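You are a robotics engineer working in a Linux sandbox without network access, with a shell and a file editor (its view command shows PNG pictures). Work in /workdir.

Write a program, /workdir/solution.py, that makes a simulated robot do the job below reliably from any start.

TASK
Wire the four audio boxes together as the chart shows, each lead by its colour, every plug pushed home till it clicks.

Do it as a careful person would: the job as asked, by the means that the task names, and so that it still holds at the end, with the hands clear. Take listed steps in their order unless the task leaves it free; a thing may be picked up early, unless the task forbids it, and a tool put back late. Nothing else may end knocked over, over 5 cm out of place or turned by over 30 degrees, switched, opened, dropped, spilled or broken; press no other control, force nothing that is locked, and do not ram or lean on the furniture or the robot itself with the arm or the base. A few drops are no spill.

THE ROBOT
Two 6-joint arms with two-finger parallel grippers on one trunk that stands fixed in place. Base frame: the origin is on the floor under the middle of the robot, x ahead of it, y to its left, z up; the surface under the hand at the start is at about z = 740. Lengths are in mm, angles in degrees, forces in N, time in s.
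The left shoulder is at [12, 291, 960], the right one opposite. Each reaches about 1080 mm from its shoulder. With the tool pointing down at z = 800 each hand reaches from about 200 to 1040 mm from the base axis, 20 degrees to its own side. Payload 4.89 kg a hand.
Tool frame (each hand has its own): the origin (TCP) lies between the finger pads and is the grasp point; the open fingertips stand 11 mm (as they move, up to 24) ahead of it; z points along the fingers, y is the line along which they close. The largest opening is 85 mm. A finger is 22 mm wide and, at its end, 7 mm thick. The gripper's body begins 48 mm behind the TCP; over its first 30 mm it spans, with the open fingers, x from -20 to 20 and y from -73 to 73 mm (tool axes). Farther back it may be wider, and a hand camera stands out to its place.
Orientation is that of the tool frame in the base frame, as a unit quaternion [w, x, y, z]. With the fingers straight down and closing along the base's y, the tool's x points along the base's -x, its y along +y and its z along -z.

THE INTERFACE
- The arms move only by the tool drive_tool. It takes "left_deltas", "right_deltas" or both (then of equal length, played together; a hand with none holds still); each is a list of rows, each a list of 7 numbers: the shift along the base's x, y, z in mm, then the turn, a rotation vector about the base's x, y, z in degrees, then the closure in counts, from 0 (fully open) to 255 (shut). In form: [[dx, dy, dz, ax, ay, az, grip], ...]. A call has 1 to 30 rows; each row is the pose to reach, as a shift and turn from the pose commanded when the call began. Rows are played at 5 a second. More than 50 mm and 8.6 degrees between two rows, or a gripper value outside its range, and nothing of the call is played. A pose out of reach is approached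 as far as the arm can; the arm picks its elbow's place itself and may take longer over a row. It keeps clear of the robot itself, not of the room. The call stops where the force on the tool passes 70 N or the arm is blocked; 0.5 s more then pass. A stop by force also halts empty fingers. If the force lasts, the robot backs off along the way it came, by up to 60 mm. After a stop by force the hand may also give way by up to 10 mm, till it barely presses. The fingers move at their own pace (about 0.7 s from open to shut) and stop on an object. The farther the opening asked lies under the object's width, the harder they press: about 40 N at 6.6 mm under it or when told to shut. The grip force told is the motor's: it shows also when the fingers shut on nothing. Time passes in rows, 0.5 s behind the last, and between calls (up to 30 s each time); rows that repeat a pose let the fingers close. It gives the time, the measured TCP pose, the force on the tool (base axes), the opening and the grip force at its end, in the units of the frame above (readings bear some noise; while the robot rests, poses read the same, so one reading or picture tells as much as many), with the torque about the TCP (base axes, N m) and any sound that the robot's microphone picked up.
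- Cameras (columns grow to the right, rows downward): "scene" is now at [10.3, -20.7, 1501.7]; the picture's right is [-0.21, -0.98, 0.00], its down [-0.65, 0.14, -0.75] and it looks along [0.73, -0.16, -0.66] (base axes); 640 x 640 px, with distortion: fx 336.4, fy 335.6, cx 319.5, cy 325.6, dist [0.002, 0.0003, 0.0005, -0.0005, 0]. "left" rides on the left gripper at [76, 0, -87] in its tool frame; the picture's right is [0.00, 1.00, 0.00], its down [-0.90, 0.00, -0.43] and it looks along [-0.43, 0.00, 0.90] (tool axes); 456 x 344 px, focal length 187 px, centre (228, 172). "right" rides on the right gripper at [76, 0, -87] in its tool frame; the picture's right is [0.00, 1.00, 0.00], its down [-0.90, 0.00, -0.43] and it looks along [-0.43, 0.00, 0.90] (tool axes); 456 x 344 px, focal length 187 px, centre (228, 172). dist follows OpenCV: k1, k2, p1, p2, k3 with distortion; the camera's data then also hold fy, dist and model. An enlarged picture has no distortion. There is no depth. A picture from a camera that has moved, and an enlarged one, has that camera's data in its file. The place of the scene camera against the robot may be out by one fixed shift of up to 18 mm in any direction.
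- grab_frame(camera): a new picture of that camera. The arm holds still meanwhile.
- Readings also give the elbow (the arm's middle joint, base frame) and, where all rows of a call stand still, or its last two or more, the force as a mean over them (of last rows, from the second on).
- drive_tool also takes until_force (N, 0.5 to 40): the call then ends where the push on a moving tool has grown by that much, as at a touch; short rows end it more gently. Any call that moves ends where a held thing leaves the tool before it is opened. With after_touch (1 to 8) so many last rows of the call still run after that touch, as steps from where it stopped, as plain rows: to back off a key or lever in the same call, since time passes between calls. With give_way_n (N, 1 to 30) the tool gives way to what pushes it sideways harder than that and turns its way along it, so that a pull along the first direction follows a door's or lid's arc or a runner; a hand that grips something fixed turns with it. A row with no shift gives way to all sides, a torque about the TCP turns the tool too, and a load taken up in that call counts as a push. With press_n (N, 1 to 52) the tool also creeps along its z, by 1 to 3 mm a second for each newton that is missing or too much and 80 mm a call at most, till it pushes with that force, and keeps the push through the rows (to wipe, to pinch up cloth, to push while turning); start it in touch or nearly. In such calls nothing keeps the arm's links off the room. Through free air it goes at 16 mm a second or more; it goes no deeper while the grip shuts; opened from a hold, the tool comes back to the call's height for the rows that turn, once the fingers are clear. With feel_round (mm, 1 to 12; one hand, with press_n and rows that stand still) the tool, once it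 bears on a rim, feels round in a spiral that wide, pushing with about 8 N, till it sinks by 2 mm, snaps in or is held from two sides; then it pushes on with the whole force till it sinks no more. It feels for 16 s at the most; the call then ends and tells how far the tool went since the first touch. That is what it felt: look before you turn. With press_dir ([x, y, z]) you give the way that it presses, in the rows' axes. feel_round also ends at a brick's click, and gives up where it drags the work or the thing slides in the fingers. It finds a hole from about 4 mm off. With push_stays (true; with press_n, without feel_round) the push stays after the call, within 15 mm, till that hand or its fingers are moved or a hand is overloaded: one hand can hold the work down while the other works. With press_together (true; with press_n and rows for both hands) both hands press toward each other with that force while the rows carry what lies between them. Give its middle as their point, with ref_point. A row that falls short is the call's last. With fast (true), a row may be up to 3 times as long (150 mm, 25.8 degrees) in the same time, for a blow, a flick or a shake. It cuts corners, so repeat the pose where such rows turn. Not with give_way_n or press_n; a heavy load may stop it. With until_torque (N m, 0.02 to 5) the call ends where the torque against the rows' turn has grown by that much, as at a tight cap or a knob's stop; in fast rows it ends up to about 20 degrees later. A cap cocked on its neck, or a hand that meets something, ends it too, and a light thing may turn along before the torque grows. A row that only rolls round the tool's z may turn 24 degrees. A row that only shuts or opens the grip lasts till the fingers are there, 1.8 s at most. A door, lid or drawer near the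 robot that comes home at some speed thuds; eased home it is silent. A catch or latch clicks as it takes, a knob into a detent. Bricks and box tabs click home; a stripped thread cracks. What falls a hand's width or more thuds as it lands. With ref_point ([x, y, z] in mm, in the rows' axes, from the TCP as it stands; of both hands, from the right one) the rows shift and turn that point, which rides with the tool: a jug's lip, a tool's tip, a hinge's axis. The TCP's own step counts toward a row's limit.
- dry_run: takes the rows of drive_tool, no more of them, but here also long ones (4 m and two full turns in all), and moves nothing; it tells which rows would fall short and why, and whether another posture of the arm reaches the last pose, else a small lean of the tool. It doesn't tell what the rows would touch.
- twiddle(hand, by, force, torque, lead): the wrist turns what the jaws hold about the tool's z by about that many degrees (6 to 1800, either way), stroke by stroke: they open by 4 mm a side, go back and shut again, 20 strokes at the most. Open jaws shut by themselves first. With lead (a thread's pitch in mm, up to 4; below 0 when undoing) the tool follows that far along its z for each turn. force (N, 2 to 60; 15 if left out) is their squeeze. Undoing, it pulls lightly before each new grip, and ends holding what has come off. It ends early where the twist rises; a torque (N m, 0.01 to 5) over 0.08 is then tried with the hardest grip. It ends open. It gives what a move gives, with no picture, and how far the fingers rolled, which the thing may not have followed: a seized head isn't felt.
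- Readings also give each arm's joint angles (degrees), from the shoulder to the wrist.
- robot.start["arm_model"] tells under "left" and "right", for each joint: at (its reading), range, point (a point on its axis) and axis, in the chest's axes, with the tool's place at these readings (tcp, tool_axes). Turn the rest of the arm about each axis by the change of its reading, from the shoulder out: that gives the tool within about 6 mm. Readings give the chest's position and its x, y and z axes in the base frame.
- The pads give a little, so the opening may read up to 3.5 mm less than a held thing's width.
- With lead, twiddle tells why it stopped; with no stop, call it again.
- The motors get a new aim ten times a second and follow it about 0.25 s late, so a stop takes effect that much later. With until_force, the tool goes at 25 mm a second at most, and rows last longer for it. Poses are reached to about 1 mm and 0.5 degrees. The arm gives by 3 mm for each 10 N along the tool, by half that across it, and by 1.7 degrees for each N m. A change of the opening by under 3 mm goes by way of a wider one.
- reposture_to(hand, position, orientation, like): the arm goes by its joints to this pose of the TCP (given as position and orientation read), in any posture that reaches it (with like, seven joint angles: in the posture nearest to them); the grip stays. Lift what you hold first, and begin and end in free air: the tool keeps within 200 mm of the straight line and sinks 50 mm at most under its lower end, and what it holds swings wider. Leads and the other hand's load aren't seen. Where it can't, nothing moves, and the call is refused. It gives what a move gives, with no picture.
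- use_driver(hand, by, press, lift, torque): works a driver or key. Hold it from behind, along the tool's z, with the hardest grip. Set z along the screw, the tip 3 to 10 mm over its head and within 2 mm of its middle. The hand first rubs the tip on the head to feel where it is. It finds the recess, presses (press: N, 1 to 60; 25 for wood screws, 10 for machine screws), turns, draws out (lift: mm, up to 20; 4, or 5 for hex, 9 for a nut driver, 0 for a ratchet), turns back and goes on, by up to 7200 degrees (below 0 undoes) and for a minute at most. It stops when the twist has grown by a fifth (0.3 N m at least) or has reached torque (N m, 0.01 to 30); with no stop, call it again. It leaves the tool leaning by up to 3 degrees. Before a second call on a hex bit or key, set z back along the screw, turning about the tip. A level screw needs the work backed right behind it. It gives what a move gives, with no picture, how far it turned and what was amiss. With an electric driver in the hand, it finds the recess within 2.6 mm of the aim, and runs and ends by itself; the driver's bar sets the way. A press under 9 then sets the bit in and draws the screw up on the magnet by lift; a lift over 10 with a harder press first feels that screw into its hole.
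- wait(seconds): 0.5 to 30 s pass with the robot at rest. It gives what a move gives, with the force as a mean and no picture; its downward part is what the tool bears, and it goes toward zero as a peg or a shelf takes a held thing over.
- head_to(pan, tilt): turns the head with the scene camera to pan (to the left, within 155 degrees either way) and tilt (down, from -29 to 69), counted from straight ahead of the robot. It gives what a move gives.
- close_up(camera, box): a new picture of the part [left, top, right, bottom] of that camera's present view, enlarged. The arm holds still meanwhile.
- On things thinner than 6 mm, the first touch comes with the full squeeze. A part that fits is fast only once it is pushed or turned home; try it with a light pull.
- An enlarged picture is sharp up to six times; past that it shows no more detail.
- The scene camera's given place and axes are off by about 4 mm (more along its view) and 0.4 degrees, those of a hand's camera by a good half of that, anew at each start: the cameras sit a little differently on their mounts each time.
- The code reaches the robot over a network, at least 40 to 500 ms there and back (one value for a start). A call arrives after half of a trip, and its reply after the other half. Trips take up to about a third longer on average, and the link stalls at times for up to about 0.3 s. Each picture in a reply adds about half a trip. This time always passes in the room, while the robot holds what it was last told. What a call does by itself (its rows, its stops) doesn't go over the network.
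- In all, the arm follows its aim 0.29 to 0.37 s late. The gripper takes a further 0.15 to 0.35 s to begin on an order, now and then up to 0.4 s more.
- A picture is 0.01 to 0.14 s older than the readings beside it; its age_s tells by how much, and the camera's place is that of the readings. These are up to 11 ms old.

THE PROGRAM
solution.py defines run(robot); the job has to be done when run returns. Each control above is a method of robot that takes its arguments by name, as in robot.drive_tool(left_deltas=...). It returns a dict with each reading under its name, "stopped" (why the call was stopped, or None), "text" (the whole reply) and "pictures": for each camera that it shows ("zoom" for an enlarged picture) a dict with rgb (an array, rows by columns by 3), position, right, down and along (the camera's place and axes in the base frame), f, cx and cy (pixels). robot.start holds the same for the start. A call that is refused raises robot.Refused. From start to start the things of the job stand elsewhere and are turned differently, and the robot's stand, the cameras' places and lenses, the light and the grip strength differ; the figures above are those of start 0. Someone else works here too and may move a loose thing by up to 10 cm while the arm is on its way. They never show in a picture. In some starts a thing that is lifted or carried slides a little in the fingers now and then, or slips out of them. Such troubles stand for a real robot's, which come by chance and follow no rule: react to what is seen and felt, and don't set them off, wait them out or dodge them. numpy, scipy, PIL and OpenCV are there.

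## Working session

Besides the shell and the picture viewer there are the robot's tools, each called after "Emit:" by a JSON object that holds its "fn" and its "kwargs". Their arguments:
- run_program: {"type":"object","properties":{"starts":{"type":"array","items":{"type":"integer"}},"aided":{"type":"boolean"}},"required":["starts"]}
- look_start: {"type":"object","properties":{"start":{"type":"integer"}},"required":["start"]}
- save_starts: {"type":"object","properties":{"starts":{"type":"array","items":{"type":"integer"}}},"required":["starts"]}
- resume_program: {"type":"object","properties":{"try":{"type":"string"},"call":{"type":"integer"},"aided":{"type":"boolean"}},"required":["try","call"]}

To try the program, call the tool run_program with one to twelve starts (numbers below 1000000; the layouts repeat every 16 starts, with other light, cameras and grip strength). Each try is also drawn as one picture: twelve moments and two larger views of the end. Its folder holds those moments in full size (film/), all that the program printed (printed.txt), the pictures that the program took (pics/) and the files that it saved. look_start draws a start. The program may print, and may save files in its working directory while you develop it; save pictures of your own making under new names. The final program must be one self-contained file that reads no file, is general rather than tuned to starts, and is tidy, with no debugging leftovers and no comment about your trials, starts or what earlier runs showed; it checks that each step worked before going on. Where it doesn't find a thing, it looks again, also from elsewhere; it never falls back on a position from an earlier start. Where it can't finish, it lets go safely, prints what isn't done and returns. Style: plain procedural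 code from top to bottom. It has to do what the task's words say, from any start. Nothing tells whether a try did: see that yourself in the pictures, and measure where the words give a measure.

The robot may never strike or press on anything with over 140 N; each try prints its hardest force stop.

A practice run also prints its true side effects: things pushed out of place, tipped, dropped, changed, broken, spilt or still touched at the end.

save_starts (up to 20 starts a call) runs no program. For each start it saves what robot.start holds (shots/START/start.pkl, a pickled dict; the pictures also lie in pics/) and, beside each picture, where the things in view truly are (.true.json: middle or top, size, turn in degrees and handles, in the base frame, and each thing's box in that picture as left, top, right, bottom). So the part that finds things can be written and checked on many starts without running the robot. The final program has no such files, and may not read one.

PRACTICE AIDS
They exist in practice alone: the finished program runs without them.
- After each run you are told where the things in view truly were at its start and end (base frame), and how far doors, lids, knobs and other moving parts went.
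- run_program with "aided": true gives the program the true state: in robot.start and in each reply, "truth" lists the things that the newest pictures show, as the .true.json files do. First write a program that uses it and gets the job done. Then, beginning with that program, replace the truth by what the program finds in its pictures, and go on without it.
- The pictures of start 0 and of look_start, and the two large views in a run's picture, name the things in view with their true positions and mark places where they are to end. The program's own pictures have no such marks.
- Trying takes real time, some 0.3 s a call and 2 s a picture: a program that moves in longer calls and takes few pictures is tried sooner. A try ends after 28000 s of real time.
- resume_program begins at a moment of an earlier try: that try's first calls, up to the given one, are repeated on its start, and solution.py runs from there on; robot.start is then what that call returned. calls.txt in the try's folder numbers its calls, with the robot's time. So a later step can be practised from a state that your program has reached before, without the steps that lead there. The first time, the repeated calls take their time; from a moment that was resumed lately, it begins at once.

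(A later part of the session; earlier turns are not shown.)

```bash
cd /workdir && ls && wc -l p_*.py && cat build.sh && cat p_head.py p_dbg.py p_geo.py
```

```text
base0.py
build.sh
dev.py
e1.py
e2.py
e3.py
e4.py
e5.py
e6.py
e7.py
ed.py
lg.sh
mkres.py
mont.py
p_act.py
p_arm.py
p_box.py
p_dbg.py
p_exp.py
p_geo.py
p_head.py
p_plan.py
p_plug.py
p_see.py
ph.py
pics
pics.py
rings16.pkl
rp.py
runs
shots
solution.py
st.py
start0
sz
t1.py
t10.py
t11.py
t12.py
t13.py
t14.py
t15.py
t16.py
t17.py
t18.py
t19.py
t2.py
t20.py
t21.py
t22.py
t23.py
t24.py
t25.py
t3.py
t4.py
t5.py
t6.py
t7.py
t8.py
t9.py
th.py
v
v3_debug.py
v4
v4_debug.py
v5
v5_debug.py
x.txt
y.txt
zz.py
  489 p_act.py
  184 p_arm.py
  151 p_box.py
   36 p_dbg.py
   31 p_exp.py
   65 p_geo.py
   40 p_head.py
  252 p_plan.py
  260 p_plug.py
  237 p_see.py
 1745 total
#!/bin/bash
cd /workdir
if [ "$1" = final ]; then
  cat p_head.py p_geo.py p_box.py p_plug.py p_arm.py p_see.py p_act.py p_plan.py | grep -v '# dbg' > solution.py
else
  cat p_head.py p_dbg.py p_geo.py p_box.py p_plug.py p_arm.py p_see.py p_act.py p_plan.py > solution.py
fi
python -m pyflakes solution.py 2>/dev/null || python -c "import solution"
"""Wires the converter, tone control, headphone amp and battery together, one plug at a time.

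The head camera finds the boxes and the loose plugs. A hand camera measures each plug before it is
gripped and again in the fingers, and the plug is pushed into its socket until it is heard to click.
Lengths are in mm, angles in degrees, forces in N.
"""
import itertools

import cv2
import numpy as np
from scipy import ndimage
from scipy.optimize import least_squares
from scipy.spatial.transform import Rotation

# The boxes with their sockets' colours from left to right, and the pairs of sockets that the chart joins.
BOXES = {"converter": ("white", "red"), "tone control": ("white", "red", "white", "red", "yellow"),
         "headphone amp": ("white", "red", "yellow"), "battery": ("yellow", "yellow")}
WIRING = [(("converter", 0), ("tone control", 0)), (("converter", 1), ("tone control", 1)),
          (("tone control", 2), ("headphone amp", 0)), (("tone control", 3), ("headphone amp", 1)),
          (("tone control", 4), ("battery", 0)), (("headphone amp", 2), ("battery", 1))]
SOCKET_STEP, SOCKET_HEIGHT, RING_RADIUS = 36.0, 26.0, 9.25
BOX_HEIGHT, BOX_DEPTH, BOX_MARGIN = 53.0, 100.0, 34.0

# A plug's measures; places along its axis count from the middle of its body.
PLUGS = {"white": {"radius": 7.0, "pin": 30.0, "cord": 295.0},
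         "red": {"radius": 7.0, "pin": 30.0, "cord": 295.0},
         "yellow": {"radius": 6.0, "pin": 9.5, "cord": 360.0}}
COLOURS = list(PLUGS)
BODY_FRONT, BODY_RIM, PLUG_TAIL = 15.0, -12.5, -23.0
RELIEF = (-14.5, 3.9, -23.0, 2.7)

# The robot.
UP = np.array([0.0, 0.0, 1.0])
TABLE_HEIGHT = 740.0
PARKED = {"right": np.array([430.0, -620.0, 1100.0]), "left": np.array([480.0, 380.0, 1100.0])}
FINGERTIP, FINGER_HALF = 24.4, 11.0
HAND_CAMERA = np.array([76.0, 0.0, -87.0])
SNAG = 3.5


RESUME = None
SHORT = []
def say(job, *words, quiet=False):
    with np.printoptions(suppress=True, linewidth=200):
        line = "%4.0f " % job["now"]["clock"] + " ".join(str(w) for w in words)
    line = line.replace("array", "").replace("np.float64", "").replace("np.int64", "")
    with open("log.txt", "a") as f:
        f.write(line + "\n")
def finish_log():
    pass


SHOTS = [0]
def note(job, view, camera):
    import pickle
    SHOTS[0] += 1
    keep = {k: job[k] for k in ("table", "mounts", "casts", "boxes", "seated", "bystanders", "troubles", "row", "pulls") if k in job}
    keep["now"] = {k: v for k, v in job["now"].items() if k not in ("pictures", "arm_model")}
    with open("states.pkl", "ab") as f:
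        pickle.dump((SHOTS[0], camera, {k: v for k, v in view.items() if k != "rgb"}, keep), f)


def resumed(robot):
    import base64, pickle
    _, job, start, code = min(pickle.loads(base64.b64decode(RESUME)), key=lambda c: abs(c[0] - robot.start["clock"]))
    for key, value in start.items():
        if key not in robot.start: robot.start[key] = value
    job["robot"] = robot
    job["now"] = robot.wait(seconds=0.5)
    for lens in job["lenses"].values(): lens["rgb"] = np.zeros(lens["rgb"])
    job["lenses"]["scene"] = as_view(robot.grab_frame(camera="scene")["pictures"]["scene"])
    job["grip"] = {h: 255 if job["now"][h + "_finger_force"] > 5 else round(255 * (1 - min(job["now"][h + "_grip_width"] + 0.3, 85) / 85)) for h in PARKED}
    exec(code, globals(), {"job": job})
    print("".join(l[:130].rstrip() + "\n" for l in open("log.txt") if not any(w in l for w in ("push", "    tone", "    head", "    conv", "    batt", "  box", "  in ", "order", "ends"))))


# ---------------------------------------------------------------- geometry and pictures

def unit(v):
    return np.asarray(v, float) / np.linalg.norm(v)


def heading(yaw):
    """The level unit vector at this angle (degrees) from the base's x."""
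    return np.array([np.cos(np.radians(yaw)), np.sin(np.radians(yaw)), 0.0])


def yaw_of(v):
    return float(np.degrees(np.arctan2(v[1], v[0])))


def wrap(angle):
    return (angle + 180.0) % 360.0 - 180.0


def turn(axis, degrees):
    return Rotation.from_rotvec(unit(axis) * np.radians(degrees)).as_matrix()


def tool_axes(yaw, pitch, roll=0.0):
    """Tool axes with the fingers down, leaning ahead along yaw by pitch, rolled about that heading."""
    return turn(UP, yaw) @ turn([1, 0, 0], roll) @ turn([0, 1, 0], -pitch) @ np.diag([-1.0, 1.0, -1.0])


def as_view(picture):
    """A picture with its camera: place p and axes R (columns: right, down, along)."""
    axes = np.column_stack([picture["right"], picture["down"], picture["along"]])
    return {"rgb": np.asarray(picture["rgb"], np.float32), "p": np.array(picture["position"], float),
            "R": Rotation.from_matrix(axes).as_matrix(), "f": picture["f"], "fy": picture.get("fy", picture["f"]),
            "cx": picture["cx"], "cy": picture["cy"], "dist": picture.get("dist")}


def project(view, points):
    q = (np.asarray(points, float) - view["p"]) @ view["R"]
    depth = np.maximum(q[..., 2], 1.0)
    x, y = q[..., 0] / depth, q[..., 1] / depth
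    if view["dist"] is not None:
        k1, k2, p1, p2, k3 = view["dist"]
        r2 = np.minimum(x * x + y * y, 4.0)
        gain = 1 + r2 * (k1 + r2 * (k2 + r2 * k3))
        x, y = x * gain + 2 * p1 * x * y + p2 * (r2 + 2 * x * x), y * gain + p1 * (r2 + 2 * y * y) + 2 * p2 * x * y
    return np.stack([view["cx"] + view["f"] * x, view["cy"] + view["fy"] * y], -1)


def in_view(view, points, margin=0.0):
    uv = project(view, points)
    rows, columns = view["rgb"].shape[:2]
    return (uv[..., 0] > margin) & (uv[..., 0] < columns - margin) & (uv[..., 1] > margin) & (uv[..., 1] < rows - margin)


def sample(view, points, image=None):
    """The picture's values (or those of an image made from it) where these points show."""
    uv = (project(view, points) - 0.5).astype(np.float32)
    image = view["rgb"] if image is None else image
    count = uv[..., 0].size
    flat = np.zeros((-(-count // 1000) * 1000, 2), np.float32)
    flat[:count] = uv.reshape(-1, 2)
    values = cv2.remap(image, flat.reshape(-1, 1000, 2), None, cv2.INTER_LINEAR, borderMode=cv2.BORDER_CONSTANT)
    return values.reshape(len(flat), -1)[:count].reshape(uv.shape[:-1] + image.shape[2:])
```

```bash
cd /workdir && cat p_plan.py
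```

```text
# ---------------------------------------------------------------- the order of the work

def wiring_of(socket):
    return next(pair for pair in WIRING if socket in pair)


def pair_cost(job, view, one, others):
    """For each of the other plugs, how unlikely it is to be on the same lead as this one."""
    ends = cord_ends(view, one, job["table"])
    return [end_cost(view, ends, other, job["table"]) + min(4 * np.linalg.norm(one["axis"] - other["axis"]), 2)
            + min(abs(np.linalg.norm(one["at"] - other["at"]) - 44) / 8, 4) for other in others]


def leads_among(job, view, plugs):
    """Sorts loose plugs of one colour into leads, from left to right, each with its left plug first."""
    if len(plugs) < 3:
        leads = [plugs] if plugs else []
    else:
        costs = np.array([pair_cost(job, view, plug, plugs) for plug in plugs])
        order = min(itertools.permutations(range(len(plugs))),
                    key=lambda o: sum(costs[a, b] + costs[b, a] for a, b in zip(o[::2], o[1::2])))
        leads = [[plugs[k] for k in order[first:first + 2]] for first in (0, 2)]
    leads = [sorted(lead, key=lambda plug: distance_right(job, plug["at"])) for lead in leads]
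    return sorted(leads, key=lambda lead: np.mean([distance_right(job, plug["at"]) for plug in lead]))


def other_end(job, view, plugs, socket):
    """The likeliest loose plug for the other end of the lead in this socket, or None."""
    start = seated_plug(job, socket)
    colour, ends = start["colour"], cord_ends(view, start, job["table"])
    seen = [plug for plug in plugs if plug["colour"] == colour]
    traced = [plug for plug in plugs_at_ends(view, ends, colour, job["table"])
              if is_loose(job, view, plug) and distance_out(job, plug["at"]) > 10]
    spare = 3 - sum(colour_of(other) == colour for other in job["seated"])
    options = [(50, None)]
    for plug in seen + traced:
        rest = [other for other in seen if np.linalg.norm(other["at"] - plug["at"]) > 11]
        stayed = min((np.linalg.norm(plug["at"] - other["at"]) for other in job["bystanders"]), default=99)
        doubt = end_cost(view, ends, plug, job["table"]) + 12 * (2 - plug["score"]) + 12 * ramp(stayed, 25, 4)
        doubt += 15 * (len(rest) < spare) + sum(25 * ramp(other["score"], 1.1, 1.9) for other in rest[spare:])
        if len(rest) == spare == 2:
            doubt += min(pair_cost(job, view, rest[0], rest[1:])[0] / 2, 8)
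        if np.linalg.norm(plug["at"] - start["at"]) < PLUGS[colour]["cord"] + 50:
            options.append((doubt, plug))
    say(job, "  ends", [(round(cost), round(plug["score"], 1)) for cost, plug in options[1:]])  # dbg
    return min(options, key=lambda option: option[0])[1]


def loop_of(job, pair):
    """Points along the loop that a lead makes between two sockets."""
    first, last = (seated_plug(job, socket) for socket in pair)
    ends = [plug["at"] + PLUG_TAIL * plug["axis"] for plug in (first, last)]
    t = np.linspace(0, 1, 50)[:, None]
    for bulge in range(40, 260, 8):
        loop = ((1 - t) ** 3 * ends[0] + 3 * t * (1 - t) ** 2 * (ends[0] - bulge * first["axis"])
                + 3 * t ** 2 * (1 - t) * (ends[1] - bulge * last["axis"]) + t ** 3 * ends[1])
        if np.linalg.norm(np.diff(loop, axis=0), axis=1).sum() > PLUGS[first["colour"]]["cord"]:
            break
    return loop


def trailing(job, plug, pair, end):
    """Where a plug will come to lie once the other plug of its lead is in the socket at this end of the pair.
    It keeps its place along the row as far as the cord lets it, and is drawn toward the boxes if near."""
    first, inward = distance_right(job, socket_pose(job, pair[end])[0]), 1 - 2 * end
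    apart, out = inward * (distance_right(job, plug["at"]) - first), distance_out(job, plug["at"])
    near = ramp(abs(apart), 130, 50)
    return row_point(job, first + inward * np.clip(apart + 15 * near, -150, 165), out + near * (30 - 0.8 * out))


def under_seated(job, socket, place):
    """How much a plug in this socket is in the way of gripping one that lies at a place (0 to 3)."""
    middle, way = socket_pose(job, socket)
    return 3 * np.exp(-((place - middle) @ np.cross(UP, way) / 28) ** 2) * ramp((middle - place) @ way, 95, 55)


def in_the_way(job, pair, places):
    """How much the finished lead of a pair of sockets is in the way of gripping plugs at these places."""
    loop = loop_of(job, pair)
    return sum(1.5 * np.exp(-(np.linalg.norm((loop - place)[:, :2], axis=1).min() / 20) ** 2)
               + sum(under_seated(job, socket, place) for socket in pair) for place in places)


def start_costs(job, view, pair, lead, plugs):
    """For beginning a lead at either end: the cost of that as things lie, and what each other lead adds once
    it is finished."""
    costs, added = np.zeros(2), {other: np.zeros(2) for other in WIRING if other != pair}
    for end in (0, 1):
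        plug, landing = lead[-end], trailing(job, lead[end - 1], pair, end)
        costs[end] = min(clutter(job, view, plug, (-14, 12), (9.5, 18)) / 40, 2.0) + job["troubles"][pair[end]]
        costs[end] += under_seated(job, pair[end], landing) / 2 + 2.0 * (len(lead) < 2)
        costs[end] += sum(ramp(np.linalg.norm(other["at"] - landing), 35, 15) for other in plugs
                          if all(other is not own for own in lead))
        for lying, socket in ((plug, pair[end]), (dict(lead[end - 1], at=landing + 7 * UP), pair[1 - end])):
            costs[end] += min([plan["cost"] / 6 for plan in carry_plans(job, lying, socket)[:1]] + [2.0])
        for other in added:
            added[other][end] = in_the_way(job, other, (plug["at"], landing))
    return costs + sum(added[other] for other in added if other[0] in job["seated"]), added


def next_step(job, view, plugs):
    """The plug and socket to do next, or None where no fitting plug is seen. A begun lead is finished first;
    else the leads are taken in the order in which they get least in each other's way."""
    for pair in WIRING:
        for end in (0, 1):
            if pair[end] in job["seated"] and pair[1 - end] not in job["seated"]:
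                plug = other_end(job, view, plugs, pair[end])
                return plug and (plug, pair[1 - end])
    leads = {}
    for colour in COLOURS:
        pairs = [pair for pair in WIRING if colour_of(pair[0]) == colour and pair[0] not in job["seated"]]
        found = leads_among(job, view, [plug for plug in plugs if plug["colour"] == colour])
        if len(found) == 1:
            pairs.sort(key=lambda pair: np.linalg.norm(loop_of(job, pair).mean(0) - found[0][0]["at"]))
        leads.update(zip(pairs, found))
    if not leads:
        return None
    costs = {pair: start_costs(job, view, pair, lead, plugs) for pair, lead in leads.items()}

    def order_cost(order):
        return sum((costs[pair][0] + sum(costs[pair][1][earlier] for earlier in order[:k])).min() * (1.0 if k else 1.3)
                   for k, pair in enumerate(order))

    pair = min(itertools.permutations(leads), key=order_cost)[0]
    order = min(itertools.permutations(leads), key=order_cost); say(job, "order", [WIRING.index(p) for p in order], round(order_cost(order), 1), costs[pair][0].round(1), quiet=True)  # dbg
    end = int(costs[pair][0].argmin())
    job["bystanders"] = [plug for other in leads if other != pair for plug in leads[other]
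                         if plug["colour"] == colour_of(pair[0])]
    return leads[pair][-end], pair[end]


def look_from_hand(job):
    """Looks the table over with the hands' cameras, for plugs that the head camera misses."""
    views = []
    for right in (-170, -40, 90, 220, 350):
        spot = {"at": row_point(job, right, 70), "axis": heading(row_yaw(job))}
        hand = nearest_hand(job, spot["at"])
        park(job)
        drive(job, hand, [overhead(job, hand, spot["at"]), within_reach(job, hand, *hover_pose(spot, 22, 235))], rest=2)
        views.append(look(job, hand, spot["at"], 1.6))
    return [plug for view in views for plug in loose_plugs(job, view)]


def work_on(job, plug, socket):
    """One go at a plug: plugs it in, or first draws it clear of other things or within reach."""
    plan = reachable_plan(job, plug, socket)
    say(job, plug["colour"], "s,d,yaw", round(distance_right(job, plug["at"])), round(distance_out(job, plug["at"])), round(wrap(yaw_of(plug["axis"]) - row_yaw(job))), "->", socket, plan and [plan[k] if k == "hand" else round(plan[k]) for k in ("hand", "pitch", "roll", "long", "room")])  # dbg
    troubles = job["troubles"][socket]
    seen = plan and inspect_plug(job, plan["hand"], plug, plan["pitch"])
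    if not seen:
        if not plan or troubles % 3 == 2:
            park(job)
            draw_out(job, nearest_hand(job, plug["at"]), plug, socket)
        return
    hand, pitch = plan["hand"], plan["pitch"]
    plug, close = seen
    cord = follow_cord(job, close, plug, 50)
    others = without(close, plug, cord)
    grip = best_grip(job, others, plug, pitch)
    if grip["cost"] > 25 and troubles:
        slide = sliding_grip(job, others, plug, cord, pitch)
        say(job, "  crowded", round(grip["cost"]), "slide", round(slide["cost"]), round(slide["ahead"]), "room", round(slide["room"]))  # dbg
        grip = min(grip, slide, key=lambda option: option["cost"])
    if job["fumbled"] or grip["cost"] > min(18 + 9 * troubles, 60):
        say(job, "  blocked", job["fumbled"], round(grip["cost"]), round(room_for_hand(job, *grip_pose(job, plug, pitch, grip["along"]), grip["opening"])))  # dbg
        job["fumbled"] = False
        draw_out(job, hand, plug, socket)
        return
    held = pick_up(job, hand, plug, others, pitch, grip)
    if not held or not plug_in(job, hand, held, socket, plan["roll"]):
        job["fumbled"] = grip["cost"] > 8 or troubles > 0
        if held and holds_plug(job, hand, plug["colour"]):
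            lay_down(job, hand, held, plug)
        elif held:
            let_go(job, hand)


def get_ready(job):
    """Finds the boxes and lines the cameras up on their sockets. Gives the reason where that fails."""
    park(job)
    if not find_boxes(job):
        return "the row of boxes was not found"
    for hand in 2 * list(PARKED):
        if hand not in job["mounts"] or "scene" not in job["mounts"]:
            measured = calibrate_hand(job, hand)
            park(job)
            if measured and "scene" not in job["mounts"]:
                calibrate_head(job, measured)
    return None if "scene" in job["mounts"] else "the cameras could not be lined up on the sockets"


def wire_boxes(job):
    """Does the job as far as it can, and gives the reason where it has to stop early."""
    searches = checks = 0
    for _ in range(70):
        view, plugs = survey(job)
        if job["caught"]:
            return "a hand is caught in a lead"
        if len(job["seated"]) == 2 * len(WIRING):
            if not job["doubtful"] or checks == 4:
                return None
            checks += 1
            for socket in sorted(job["doubtful"]):
                if not job["caught"] and press_again(job, socket):
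                    job["pressed"].add(socket)
                park(job)
            continue
        say(job, "survey", len(job["seated"]), [(p["colour"][0], round(p["score"], 1)) for p in plugs], quiet=len(plugs) + len(job["seated"]) == 12)  # dbg
        step = next_step(job, view, plugs)
        if step is None or step[0]["score"] < 1.0:
            plugs = likeliest(job, plugs + look_from_hand(job))
            park(job)
            step = next_step(job, view, plugs)
        if step is None:
            searches += 1
            if searches == 3:
                return "a plug was not found"
            continue
        plug, socket = step
        if job["troubles"][socket] > 15:
            return "a plug could not be put in"
        work_on(job, plug, socket)
        job["troubles"][socket] += socket not in job["seated"]
        job["pressed"].clear()
    return "too many goes failed"


def socket_names(sockets):
    return ", ".join(f"{name} socket {number + 1}" for name, number in sorted(sockets))


def run(robot):
    if RESUME: return resumed(robot)  # dbg
    job = {"robot": robot, "now": robot.start, "table": TABLE_HEIGHT, "grip": {hand: 0 for hand in PARKED},
           "lenses": {}, "mounts": {}, "casts": {}, "boxes": {}, "seated": set(), "doubtful": set(), "pressed": set(),
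           "bystanders": [], "pulls": [], "caught": set(),
           "troubles": {socket: 0 for pair in WIRING for socket in pair}, "clicked": False, "fumbled": False}
    for hand in PARKED:
        place, axes = pose_of(job, hand)
        lens = as_view(robot.start["pictures"][hand])
        job["lenses"][hand] = dict(lens, p=(lens["p"] - place) @ axes, R=axes.T @ lens["R"])
    reason = get_ready(job) or wire_boxes(job)
    park(job)
    empty = set(job["troubles"]) - job["seated"]
    if empty:
        print(f"Not finished, as {reason}. No plug has clicked home in: {socket_names(empty)}.")
    elif job["doubtful"]:
        print(f"All plugs have clicked, but none is seen home now in: {socket_names(job['doubtful'])}.")
    else:
        print("All twelve plugs have clicked and are seen home.")
    say(job, "troubles", [t for t in job["troubles"].values()])  # dbg
    finish_log()  # dbg
```

```bash
cd /workdir && cat p_act.py
```

```text
# ---------------------------------------------------------------- gripping and plugging in

def grip_pose(job, plug, pitch, along=0.0, raised=0.0):
    """The tool's pose for gripping a lying plug with the fingertips' middle so far along its axis."""
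    axes = tool_axes(yaw_of(plug["axis"]), pitch)
    tip = plug["at"] + along * plug["axis"]
    tip[2] = max(tip[2] - 5.5, job["table"] + 1.4) + raised + FINGER_HALF * np.sin(np.radians(abs(pitch)))
    return tip - FINGERTIP * axes[:, 2], axes


def hover_pose(plug, pitch, distance=165):
    """The tool's pose for looking at a lying plug along the fingers."""
    axes = tool_axes(yaw_of(plug["axis"]), pitch)
    return plug["at"] - axes @ (HAND_CAMERA + [0, 0, distance]), axes


def held_as(plug, place, axes):
    """A plug in the axes of the tool that holds it."""
    return dict(plug, at=(plug["at"] - place) @ axes, axis=plug["axis"] @ axes)


def pose_holding(held, middle, way, roll):
    """The tool's pose that brings a held plug's middle to a place, pointing along a level way."""
    axes = tool_axes(yaw_of(way), 25)
    axes = Rotation.align_vectors([way], [axes @ held["axis"]])[0].as_matrix() @ axes
    axes = turn(way, roll) @ axes
    return middle - axes @ held["at"], axes


def carry_plans(job, plug, socket):
    """Hands, pitches and rolls that may take a lying plug to a socket, the easiest first."""
    home, plans = seated_plug(job, socket), []
    for pitch, roll in itertools.product((22, 15, 29, 35), (0, 10, 20, 30, -10, -20, -30)):
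        grip = grip_pose(job, plug, pitch)
        place, axes = pose_holding(held_as(plug, *grip), home["at"], home["axis"], roll)
        poses = [hover_pose(plug, max(pitch, 22)), (grip[0] - 85 * grip[1][:, 2], grip[1]), grip,
                 (place + 30 * UP - 50 * home["axis"], axes), (place + 12 * home["axis"], axes)]
        room = min(room_for_hand(job, *grip, 24), room_for_hand(job, place, axes, 24, socket) + 2)
        for hand in usable_hands(job):
            longest = max(stretch(job, hand, *pose) for pose in poses)
            cost = max(longest - 750, 0) / 12 + abs(pitch - 22) / 10 + abs(roll) / 14 + max(4 - room, 0)
            if longest < 812:
                plans.append({"hand": hand, "pitch": pitch, "roll": roll, "poses": poses, "cost": cost})
                plans[-1].update(long=longest, room=room)  # dbg
    return sorted(plans, key=lambda plan: plan["cost"])


def reachable_plan(job, plug, socket):
    """The easiest plan that the arm can follow, or None."""
    refusals = {hand: 0 for hand in PARKED}
    for plan in carry_plans(job, plug, socket):
        hand = plan["hand"]
        if refusals[hand] < 6:
            if in_reach(job, hand, [overhead(job, hand, plug["at"])] + plan["poses"]):
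                return plan
            refusals[hand] += 1
    return None


def clutter(job, view, plug, along, across, layers=(0, 1, 2, 3)):
    """The area (mm2) that cords or other plugs take, or that is not seen, in a strip on each side of a plug's axis."""
    ahead, aside = np.meshgrid(np.arange(along[0], along[1], 1.0), np.arange(across[0], across[1], 0.5))
    way = heading(yaw_of(plug["axis"]))
    points = [plug["at"][0], plug["at"][1], job["table"] + 5] + ahead[..., None] * way
    points = points + np.multiply.outer([-1, 1], aside[..., None] * np.cross(UP, way))
    taken = ramp(paints_at(view, points)[..., layers].max(-1), 0.35, 0.75)
    return float(0.5 * np.where(in_view(view, points), taken, 0.15).sum())


def best_grip(job, others, plug, pitch):
    """Where along a plug, how wide and how high to grip it so as to catch nothing else, with the cost of that.
    A finger may pass tight along one flank and tread down a cord there. others is a picture without the plug."""
    radius, left, grips = PLUGS[plug["colour"]]["radius"], heading(yaw_of(plug["axis"]) + 90), []

    def beside(side, along, near, far):
        strip = dict(plug, at=plug["at"] + side * (radius + (near + far) / 2) * left)
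        return clutter(job, others, strip, along, (0.25, (far - near) / 2))

    lying_on = clutter(job, others, plug, (-13, 14), (0, radius - 1))
    lying_on += min(beside(side, (-13, 14), 1, 4) for side in (1, -1)) / 2
    for along, gaps in itertools.product((0, -3, 2, -5), ((5, 5), (3.2, 3.2), (0.7, 3.5), (3.5, 0.7))):
        caught = trodden = 0.0
        for side, gap in zip((1, -1), gaps):
            edge = gap + 1 if gap > 1 else 0.0
            caught += beside(side, (along - 14, along + 12), -1, edge)
            trodden += beside(side, (along - 14, along + 2), edge, gap + 8) * (0.25 if gap > 1 else 0.1)
        opening, aside = 2 * radius + sum(gaps), (gaps[0] - gaps[1]) / 2 * left
        room = room_for_hand(job, *grip_pose(job, dict(plug, at=plug["at"] + aside), pitch, along), opening)
        cost = 4 * lying_on + caught + trodden + 15 * max(-room, 0) + 0.4 * abs(along) + 0.4 * (5 - min(gaps)) ** 2
        grips.append({"cost": cost, "along": along, "aside": aside, "opening": opening, "raised": 1.5 * (trodden > 2)})
    return min(grips, key=lambda grip: grip["cost"])


def sliding_grip(job, others, plug, cord, pitch):
    """A grip for a crowded plug: the fingers go down astride its cord or pin at a clear spot, the entry, and
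    slide from there to its body, pushing other cords ahead of them."""
    opening, tip = 2 * PLUGS[plug["colour"]]["radius"] + 6.4, BODY_FRONT + PLUGS[plug["colour"]]["pin"]
    entries = [(np.r_[cord[k, :2], plug["at"][2]], 10.0 if k > 2 else 12.0) for k in (1, 3, 5, 7)]
    entries += [(plug["at"] + ahead * plug["axis"], 11.0 if ahead < tip + 12 else 4.0) for ahead in (35, 42, 50, 57)]
    grips = []
    for place, width in entries:
        entry, ahead = dict(plug, at=place), (place - plug["at"]) @ plug["axis"]
        along = -6 if ahead > 0 else -1
        stretch_before = (BODY_FRONT - 1, ahead - 9) if ahead > 0 else (ahead + 9, BODY_RIM + 1)
        room = min(room_for_hand(job, *grip_pose(job, spot, pitch, by), opening) for spot, by in ((entry, 0), (plug, along)))
        cost = 12 + 0.2 * abs(ahead) + 15 * max(-room, 0) + 0.25 * clutter(job, others, plug, stretch_before, (0, 4))
        cost += sum(clutter(job, others, entry, (-13, 12), (0, width / 2 + extra)) for extra in (3, 8)) / 2
        grips.append({"cost": cost, "along": along, "aside": 0.0, "opening": opening, "raised": 0.0,
                      "entry": entry, "width": width})
        grips[-1].update(ahead=ahead, room=room)  # dbg
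    return min(grips, key=lambda grip: grip["cost"])


def inspect_plug(job, hand, plug, pitch):
    """Brings the hand's camera over a plug and measures it. Gives the plug and the picture, or None."""
    waypoints = [overhead(job, hand, plug["at"])]
    for _ in range(3):
        drive(job, hand, waypoints + [hover_pose(plug, max(pitch, 22))], opening=24, rest=2)
        waypoints = []
        view, yaw = look(job, hand, plug["at"], 2.2), yaw_of(plug["axis"])
        near = np.r_[plug["at"][:2], job["table"] + PLUGS[plug["colour"]]["radius"]]
        found = best_plug(view, plug["colour"], near, 8, yaw + np.arange(-30, 31, 7.5))
        if found["score"] < 1.4:
            other = best_plug(view, plug["colour"], near, 24, yaw + np.arange(0, 360, 10))
            found = other if other["score"] > found["score"] + 0.25 and is_loose(job, view, other) else found
        fitted = fit_plug(view, found, np.array([3, 3, 1.5, 8, 4]))
        found = fitted if fitted["fit"] > 0.45 else dict(found, fit=0.0)
        say(job, "  look", (found["at"] - plug["at"]).round(1), "z", round(found["at"][2] - job["table"], 1), "dyaw", round(wrap(yaw_of(found["axis"]) - yaw)), "tilt", round(57 * found["axis"][2]), "sc", round(found["score"], 2), "fit", round(found["fit"], 2))  # dbg
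        if found["score"] < (0.9 if found["fit"] else 1.15):
            return None
        if found["at"][2] < near[2] + 1.5:
            sight = found["at"] - view["p"]
            found["at"] = view["p"] + sight * (near[2] - view["p"][2]) / sight[2]
            found["axis"] = heading(yaw_of(found["axis"]))
        if np.linalg.norm(found["at"] - plug["at"]) < 12 and abs(wrap(yaw_of(found["axis"]) - yaw)) < 18:
            return found, view
        plug = found
    return None


def lower_hand(job, hand, place, axes, opening):
    """Takes the open fingers down along their own line, the last part slowly. Gives how far short they stay."""
    back = -axes[:, 2]
    drive(job, hand, [(place + 85 * back, axes), (place + 35 * back, axes), (place + 16 * back, axes, 12)],
          opening=opening)
    if not drive(job, hand, [(place + 6 * back, axes), (place, axes, 2.1)], step=4, until_force=5):
        say(job, "   touch", (pose_of(job, hand)[0] - place).round(1))  # dbg
    return (pose_of(job, hand)[0] - place) @ back


def straddle(job, hand, plug, pitch, grip):
    """Brings the open fingers to the two sides of a plug's body. Tells whether they got there."""
    place, axes = grip_pose(job, dict(plug, at=plug["at"] + grip["aside"]), pitch, grip["along"], grip["raised"])
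    if "entry" not in grip:
        return lower_hand(job, hand, place, axes, grip["opening"]) < 2.5
    if lower_hand(job, hand, *grip_pose(job, grip["entry"], pitch), grip["width"]) > 2.5:
        return False
    job["robot"].close_up(camera=hand, box=[114, 130, 342, 302])  # dbg
    set_fingers(job, hand, grip["opening"])
    drive(job, hand, [(place, axes)], step=3, until_force=5)
    job["robot"].close_up(camera=hand, box=[114, 130, 342, 302])  # dbg
    say(job, "   slid", ((pose_of(job, hand)[0] - place) @ turn(UP, yaw_of(plug["axis"]))).round(1), job["now"][hand + "_force"])  # dbg
    return np.linalg.norm(pose_of(job, hand)[0] - place) < 6


def holds_plug(job, hand, colour):
    return -2.6 < job["now"][hand + "_grip_width"] - 2 * PLUGS[colour]["radius"] < 0.4


def measure_held(job, hand, held):
    """Measures how the plug lies in the fingers now. Gives None where it isn't seen there."""
    place, axes = pose_of(job, hand)
    guess = dict(held, at=place + axes @ held["at"], axis=axes @ held["axis"])
    view, fits = look(job, hand, guess["at"], 4), []
    for ahead, up, tilt in itertools.product((0, -6, 6), (0, -4, 4), (0, -16, 16)):
        other = dict(guess, at=guess["at"] + ahead * guess["axis"] + up * UP,
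                     axis=unit(guess["axis"] + np.tan(np.radians(tilt)) * UP))
        plug = fit_plug(view, other, np.array([3, 0.7, 3, 3, 10]), held=True)
        moved = np.linalg.norm(plug["at"] - guess["at"]) + 20 * np.linalg.norm(plug["axis"] - guess["axis"])
        fits.append((plug["fit"] - 0.025 * moved, plug))
        if fits[-1][0] > 0.7:
            break
    best = held_as(max(fits, key=lambda fit: fit[0])[1], place, axes)
    say(job, "  held", (best["at"] - held["at"]).round(1), (57 * (best["axis"] - held["axis"])).round(), round(best["fit"], 2), len(fits))  # dbg
    return best if best["fit"] > 0.45 else None


def pick_up(job, hand, plug, others, pitch, grip):
    """Grips a measured plug, draws its pin out from under any cord and lifts it.
    Gives how it is held, or None with the hand empty."""
    radius, pin = PLUGS[plug["colour"]]["radius"], PLUGS[plug["colour"]]["pin"]
    arrived = straddle(job, hand, plug, pitch, grip)
    if arrived:
        grip["opening"] < 2 * radius + 5 and (say(job, "  tight", job["now"][hand + "_grip_width"], job["now"][hand + "_force"]), job["robot"].close_up(camera=hand, box=[114, 130, 342, 302]))  # dbg
        set_fingers(job, hand, 2 * radius - 3.2)
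        say(job, "  soft", job["now"][hand + "_grip_width"], job["now"][hand + "_finger_force"])  # dbg
        if job["now"][hand + "_grip_width"] < 2 * radius + 1:
            set_fingers(job, hand, 0)
    say(job, "  grip", [round(float(grip[k])) for k in ("cost", "along", "opening", "raised", "ahead") if k in grip], arrived, "w", job["now"][hand + "_grip_width"])  # dbg
    if holds_plug(job, hand, plug["colour"]):
        place, axes = pose_of(job, hand)
        held = held_as(plug, place, axes)
        held["at"][1] = 0.0
        covered = "entry" in grip or clutter(job, others, plug, (BODY_FRONT - 6, BODY_FRONT + pin + 3), (0, 11)) > 12
        nudge(job, hand, 3 * UP, rest=0)
        for back in (pin + 14 if covered else 8, pin + 30):
            if not ease_to(job, hand, place + 3 * UP - back * heading(yaw_of(plug["axis"]))):
                slacken(job, hand, 0.0)
            low = pose_of(job, hand)[0]
            if ease_to(job, hand, low + (75 if covered else 45) * UP):
                if holds_plug(job, hand, plug["colour"]):
                    return held
                break
            drive(job, hand, [(low, axes)], step=10)
    let_go(job, hand, grip["opening"])
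    return None


def carry(job, hand, place, axes):
    """Carries a plug over the other leads, clear of the boxes, and down to a pose. Tells whether it got there
    without a snag."""
    here, level = pose_of(job, hand)
    waypoints = [(place, axes)]
    if np.linalg.norm((place - here)[:2]) > 15:
        top, way = max(here[2], place[2], job["table"] + 73), heading(row_yaw(job))
        fronts = [socket_pose(job, socket)[0] for pair in WIRING for socket in pair]
        clear = max(distance_out(job, front) for front in fronts) + 70
        start, end = (np.r_[spot[:2], top] - way * max(clear - distance_out(job, spot), 0) for spot in (here, place))
        waypoints = [(start, level), (end, axes), (np.r_[place[:2], top], axes)] + waypoints
    return drive(job, hand, waypoints, step=20, rest=2, until_force=SNAG)


def lay_down(job, hand, held, spot):
    """Lays the held plug on the table, at a spot if it gets there, and lets go."""
    place, axes = pose_holding(held, spot["at"] + UP, heading(yaw_of(spot["axis"])), 0)
    carry(job, hand, place + 12 * UP, axes)
    drive(job, hand, [(np.r_[pose_of(job, hand)[0][:2], place[2]], axes)], step=2.5, until_force=4)
    let_go(job, hand)


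def follow_cord(job, view, plug, length):
    """Points of a plug's own cord, 4 mm apart, from its tail on."""
    own = COLOURS.index(plug["colour"])
    points = [np.r_[(plug["at"] + PLUG_TAIL * plug["axis"])[:2], job["table"] + 5]]
    yaw, bends = yaw_of(-plug["axis"]), np.arange(-14, 14.1, 3.5)
    while 4 * len(points) < length:
        ways = np.array([heading(yaw + bend) for bend in bends])
        paints = paints_at(view, points[-1] + ways[:, None] * np.array([4, 7, 10, 13])[:, None]).mean(1)
        yaw += bends[np.argmax(paints[:, own] + 0.3 * paints[:, :3].sum(1) - np.abs(bends) / 200)]
        points.append(points[-1] + 4 * heading(yaw))
    return np.array(points)


def tethers_at(job, view, piece):
    """The tails of seated plugs whose cords would be pinched along with this piece of a loose lead."""
    tails = []
    for pair in WIRING:
        loop = loop_of(job, pair)
        if job["seated"].issuperset(pair) and np.linalg.norm(loop - piece["at"], axis=1).min() < 45 \
                and clutter(job, view, piece, (-14, 13), (0, 13), [COLOURS.index(colour_of(pair[0]))]) > 20:
            tails.append(min(loop[[0, -1]], key=lambda tail: np.linalg.norm(tail - piece["at"])))
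    return tails


def pinches_for(job, hand, view, plug, cord, unseen):
    """Spots at which a plug's pin, strain relief or cord can be pinched, the clearest first.
    unseen tells for each point of the cord how little of it shows."""
    ahead = max(BODY_FRONT + PLUGS[plug["colour"]]["pin"] - 12, 29)
    pieces = [(part, cost, dict(plug, at=plug["at"] + along * plug["axis"]))
              for part, cost, along in (("pin", 15, ahead), ("relief", 0, PLUG_TAIL - 3.5))]
    pieces += [("cord", k * (1 + 12 * unseen[k] ** 2), dict(plug, at=cord[k], axis=unit(cord[k - 2] - cord[k + 2])))
               for k in range(4, len(cord) - 2, 3)]
    pinches = []
    for part, cost, piece in pieces:
        poses = []
        for way, pitch in itertools.product((piece["axis"], -piece["axis"]), (10, 28)):
            place, axes = grip_pose(job, {"at": np.r_[piece["at"][:2], job["table"]], "axis": way}, pitch)
            longest = max(stretch(job, hand, place - back * axes[:, 2], axes) for back in (0, 85))
            poses.append((abs(wrap(yaw_of(way) - row_yaw(job))) / 30 + (pitch - 10) / 3 + 5 * max(longest - 790, 0)
                          + 30 * max(3 - room_for_hand(job, place, axes, 15), 0), place, axes))
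        awkward, place, axes = min(poses, key=lambda pose: pose[0])
        cost += awkward + sum(clutter(job, view, piece, (-14, 13), (0, width)) for width in (8, 15))
        pinches.append({"part": part, "cost": cost, "piece": piece, "place": place, "axes": axes,
                        "tethers": tethers_at(job, view, piece)})
    return sorted(pinches, key=lambda pinch: pinch["cost"])


def pulls_for(job, view, plug, pinch, springs_back):
    """Shifts of a pinched plug, along the table or in a hop, each with the cost of what it meets.
    springs_back is the share of a shift along the plug that its own cord undoes."""
    covered = clutter(job, view, plug, (PLUG_TAIL, BODY_FRONT + PLUGS[plug["colour"]]["pin"]), (0, 9))
    pulls = []
    for length, aside in itertools.product((38, 56, 78, 105), range(-150, 151, 30)):
        way = heading(yaw_of(-plug["axis"]) + aside)
        kept = length * (way - springs_back * (way @ plug["axis"]) * plug["axis"])
        moved, sprung = (dict(plug, at=plug["at"] + share * kept) for share in (1.0, 0.7))
        out, right = distance_out(job, moved["at"]), distance_right(job, moved["at"])
        cost = pinch["cost"] + 0.2 * length + abs(aside) / 8
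        cost += 2 * max(out - 200, 45 - out, -250 - right, right - 400, 0)
        cost += 30 * max(3 - min(room_for_hand(job, pinch["place"] + share * length * way, pinch["axes"], 15)
                                 for share in (0.5, 1.0)), 0)
        for slack in (pinch["piece"]["at"] - tail for tail in pinch["tethers"]):
            cost += 10 * max(np.linalg.norm(slack + length * way) - 1.12 * np.linalg.norm(slack) - 5, 0)
        for lying, weight in ((moved, 1.0), (sprung, 0.4)):
            cost += weight * clutter(job, view, lying, (-18, 30), (0, 11))
            cost += weight * clutter(job, view, lying, (-18, 18), (0, 20)) / 2
        swept = 1.2 * clutter(job, view, dict(pinch["piece"], axis=way), (8, length + 12), (0, 11))
        swept += 0.6 * clutter(job, view, dict(plug, axis=way), (8, length), (0, 7 + 14 * abs(np.sin(np.radians(aside)))))
        pulls.append(dict(pinch, cost=cost + swept, shift=length * way, hop=0, lay=plug["at"], moved=moved))
        if pinch["part"] != "cord":
            pulls.append(dict(pulls[-1], cost=cost + 30 + 1.5 * covered, hop=24))
    return pulls


def choose_pull(job, hand, view, plug, socket):
    """The pinch and pull that best leave a plug clear of other things and within reach for its socket."""
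    cord = follow_cord(job, view, plug, 130)
    unseen = 1 - ndimage.uniform_filter1d(paints_at(view, cord)[:, COLOURS.index(plug["colour"])], 5)
    view = without(view, plug, cord)
    springs_back = sum(0.8 * ramp(np.linalg.norm(seated_plug(job, end)["at"] - plug["at"]), 160, 90)
                       for end in wiring_of(socket) if end in job["seated"])
    pulls = [pull for pinch in pinches_for(job, hand, view, plug, cord, unseen)[:5]
             for pull in pulls_for(job, view, plug, pinch, springs_back)]
    futile = [pull for pull in job["pulls"] if np.linalg.norm(pull["lay"] - plug["at"]) < 15]
    for pull, earlier in itertools.product(pulls, futile):
        pull["cost"] += 30 * (pull["part"] == earlier["part"]) + 50 * max(unit(pull["shift"]) @ unit(earlier["shift"]), 0)
    middle, way = socket_pose(job, socket)
    best = {"cost": np.inf}
    for pull in sorted(pulls, key=lambda pull: pull["cost"])[:60]:
        if pull["cost"] < best["cost"]:
            plans = carry_plans(job, pull["moved"], socket)
            astray = np.linalg.norm(pull["moved"]["at"] - middle + 120 * way)
            pull["cost"] += 8 * plans[0]["cost"] if plans else 100 + astray
            best = min(best, pull, key=lambda pull: pull["cost"])
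    return best


def draw_out(job, hand, plug, socket):
    """Frees a plug that can't be gripped where it lies: pinches its cord or pin and draws it to a better place."""
    ahead = heading(row_yaw(job))
    behind = {"at": plug["at"] - 35 * (plug["axis"] + ahead), "axis": ahead}
    poses = [hover_pose(behind, pitch, 200) for pitch in (22, 35)]
    place, axes = poses[stretch(job, hand, *poses[0]) > 780]
    parked = np.linalg.norm(pose_of(job, hand)[0] - PARKED[hand]) < 30
    way_there = [overhead(job, hand, place)] if parked else []
    drive(job, hand, way_there + [within_reach(job, hand, place, axes)], opening=24, rest=2)
    pull = choose_pull(job, hand, look(job, hand, behind["at"], 1.25), plug, socket)
    job["pulls"].append(pull)
    place, axes, opening = pull["place"] - 1.2 * UP, pull["axes"], 13 if pull["part"] == "cord" else 15
    short = lower_hand(job, hand, place, axes, opening)
    if short > 2.5 and room_for_hand(job, place, axes, opening + 14) > -2:
        say(job, "   wider", round(short, 1))  # dbg
        nudge(job, hand, -15 * axes[:, 2], step=8)
        short = lower_hand(job, hand, place, axes, opening + 14)
    if short < 5:
        set_fingers(job, hand, 0)
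        nudge(job, hand, 3 * UP, rest=0)
        low, hop = pose_of(job, hand)[0], pull["hop"] * UP
        ease_to(job, hand, low + hop, low + hop + pull["shift"])
        if pull["hop"]:
            ease_to(job, hand, np.r_[pose_of(job, hand)[0][:2], low[2]])
    say(job, "  draw", pull["part"], pull["hop"], round(pull["cost"]), round(np.linalg.norm(pull["piece"]["at"] - plug["at"])), "teth", len(pull["tethers"]), "to", round(distance_right(job, pull["moved"]["at"])), round(distance_out(job, pull["moved"]["at"])), "short", round(short, 1), "w", job["now"][hand + "_grip_width"])  # dbg
    let_go(job, hand, np.clip(job["now"][hand + "_grip_width"] + 8, 14, 24))


def push_home(job, hand, way, limit, travel=45):
    """Pushes on in short steps, giving way to side forces, till the force passes a limit, the travel is used up
    or the plug clicks; then the last bit to the socket's bottom. Tells whether it clicked."""
    start = pose_of(job, hand)[0]
    for _ in range(25):
        force = np.array(job["now"][hand + "_force"])
        say(job, "   push", round((pose_of(job, hand)[0] - start) @ way, 1), force.round(), round(-force @ way))  # dbg
        if job["clicked"] or -force @ way > limit or (pose_of(job, hand)[0] - start) @ way > travel:
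            break
        aside = force - (force @ way) * way
        give = np.clip(aside / 8, -1, 1) * (np.linalg.norm(aside) > 3)
        if not nudge(job, hand, (3.5 if -force @ way < 12 else 2.0) * way + give, step=1.8, rest=0):
            break
    if job["clicked"]:
        nudge(job, hand, 2.2 * way, step=1.2)
    return job["clicked"]


def aim_at(job, hand, held, socket, roll):
    """Brings the held plug's tip close before a socket and measures the box and the plug anew.
    Gives how the plug is held, or None where it snags, or where it or the box isn't seen."""
    name, tip = socket[0], BODY_FRONT + PLUGS[held["colour"]]["pin"]

    def bring(offset):
        middle, way = socket_pose(job, socket)
        place = middle - tip * way + turn(UP, yaw_of(way)) @ offset
        return carry(job, hand, *pose_holding(held, place, way, roll)) and holds_plug(job, hand, held["colour"])

    def measure_box(zoom, searches, needed=None):
        view = look(job, hand, socket_pose(job, socket)[0], zoom)
        found = locate_box(job, view, name, job["boxes"][name], searches, needed)
        say(job, "  box", found and ((found[0] - job["boxes"][name]).round(1), found[1].round(1)))  # dbg
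        if found:
            job["boxes"][name] = found[0]
        return bool(found)

    if not bring([-14, 0, 3]):
        return None
    if not measure_box(2, ((0, 0), (5, 1)), 0.3):
        inward = -1 if socket == wiring_of(socket)[0] else 1
        if not (bring([-40, 55 * inward, 35]) and measure_box(1.3, ((8, 3), (30, 12))) and bring([-14, 0, 3])):
            return None
    return measure_held(job, hand, held)


def insert(job, hand, mouth, axes, way, pin):
    """Pushes the held plug in from the pose at which its tip meets the socket, feeling round for the hole
    where it is stopped. Tells whether it clicked."""
    drive(job, hand, [(mouth - 7 * way, axes)], step=5)
    job["clicked"] = False
    if drive(job, hand, [(mouth - 3 * way, axes), (mouth + 3 * way, axes, 1.6)], step=2.2, until_force=8) and pin > 15:
        nudge(job, hand, (pin - 12) * way, step=2.5, until_force=11)
    say(job, "  in", round((pose_of(job, hand)[0] - mouth) @ way, 1), job["now"][hand + "_force"])  # dbg
    if not push_home(job, hand, way, 17):
        nudge(job, hand, np.array(job["now"][hand + "_force"]) / 5, rest=0)
        nudge(job, hand, np.zeros(3), press_n=15, feel_round=5, press_dir=way.tolist())
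        say(job, "  felt", ((pose_of(job, hand)[0] - mouth) @ turn(UP, yaw_of(way))).round(1), job["clicked"], job["now"]["text"][:400])  # dbg
        push_home(job, hand, way, 25)
    return job["clicked"]


def plug_in(job, hand, gripped, socket, roll):
    """Puts the held plug into a socket till it clicks. Tells whether the plug was left in the socket."""
    pin = PLUGS[gripped["colour"]]["pin"]
    for _ in range(3):
        held = aim_at(job, hand, gripped, socket, roll)
        if held is None:
            return False
        middle, way = socket_pose(job, socket)
        mouth, axes = pose_holding(held, middle - (BODY_FRONT + pin) * way, way, roll)
        if not 4 < np.degrees(np.arcsin(axes[:, 2] @ way)) < 45:
            return False
        job["clicked"] = False  # dbg
        if SHORT and socket in SHORT and drive(job, hand, [(mouth - 7 * way, axes, 5), (mouth + (pin - 2.5 - 3 * (pin > 15)) * way, axes)], step=2.2, until_force=14) and not job["clicked"]:  # dbg
            SHORT.remove(socket); say(job, "  left short", socket); job["seated"].add(socket); nudge(job, hand, np.array(job["now"][hand + "_force"]) / 7); let_go(job, hand); return True  # dbg
        insert(job, hand, mouth, axes, way, pin)
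        for regrip in (True, True, False):
            force = np.array(job["now"][hand + "_force"])
            say(job, "  home", job["clicked"], ((pose_of(job, hand)[0] - mouth) @ turn(UP, yaw_of(way)) - [pin, 0, 0]).round(1), round(-force @ way))  # dbg
            nudge(job, hand, force / 7, rest=0)
            if job["clicked"]:
                job["seated"].add(socket)
            elif nudge(job, hand, -(pin + 12) * way, step=2.5, until_force=4):
                break
            if job["clicked"] or not regrip:
                let_go(job, hand)
                return True
            set_fingers(job, hand, 21)
            nudge(job, hand, -3 * way)
            set_fingers(job, hand, 0)
            push_home(job, hand, way, 25)
    return False


def press_again(job, socket):
    """Looks closely at a socket whose plug was not seen home, and pushes the plug in once more.
    Tells whether it is home then."""
    name, home = socket[0], seated_plug(job, socket)
    way, plan = home["axis"], reachable_plan(job, home, socket)
    if not plan:
        return False
    hand = plan["hand"]
    drive(job, hand, [overhead(job, hand, home["at"]), plan["poses"][0]], opening=24, rest=2)
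    view = look(job, hand, home["at"], 2.2)
    plug = best_plug(view, home["colour"], home["at"] - 10 * way, 14, yaw_of(way) + np.arange(-12, 13, 6))
    plug = fit_plug(view, plug, np.array([3, 3, 0.3, 8, 1]))
    say(job, "press", socket, hand, ((plug["at"] - home["at"]) @ turn(UP, yaw_of(way))).round(1), round(plug["score"], 2), round(plug["fit"], 2))  # dbg
    if plug["score"] < 0.9 or plug["fit"] < 0.4:
        found = locate_box(job, view, name, job["boxes"][name], ((0, 0), (8, 3)), 0.6)
        if found and found[1][socket[1]] > 0.7:
            job["seated"].remove(socket)
        return False
    place, axes = grip_pose(job, plug, plan["pitch"], -2)
    if lower_hand(job, hand, place, axes, 2 * PLUGS[plug["colour"]]["radius"] + 9) < 2.5:
        set_fingers(job, hand, 0)
    gripped, job["clicked"] = holds_plug(job, hand, plug["colour"]), False
    if gripped:
        push_home(job, hand, way, 17, max((home["at"] - plug["at"]) @ way, 0) + 3)
        say(job, "  pressed", job["clicked"], job["now"][hand + "_force"])  # dbg
        nudge(job, hand, np.array(job["now"][hand + "_force"]) / 7, rest=0)
    let_go(job, hand)
    return gripped
```

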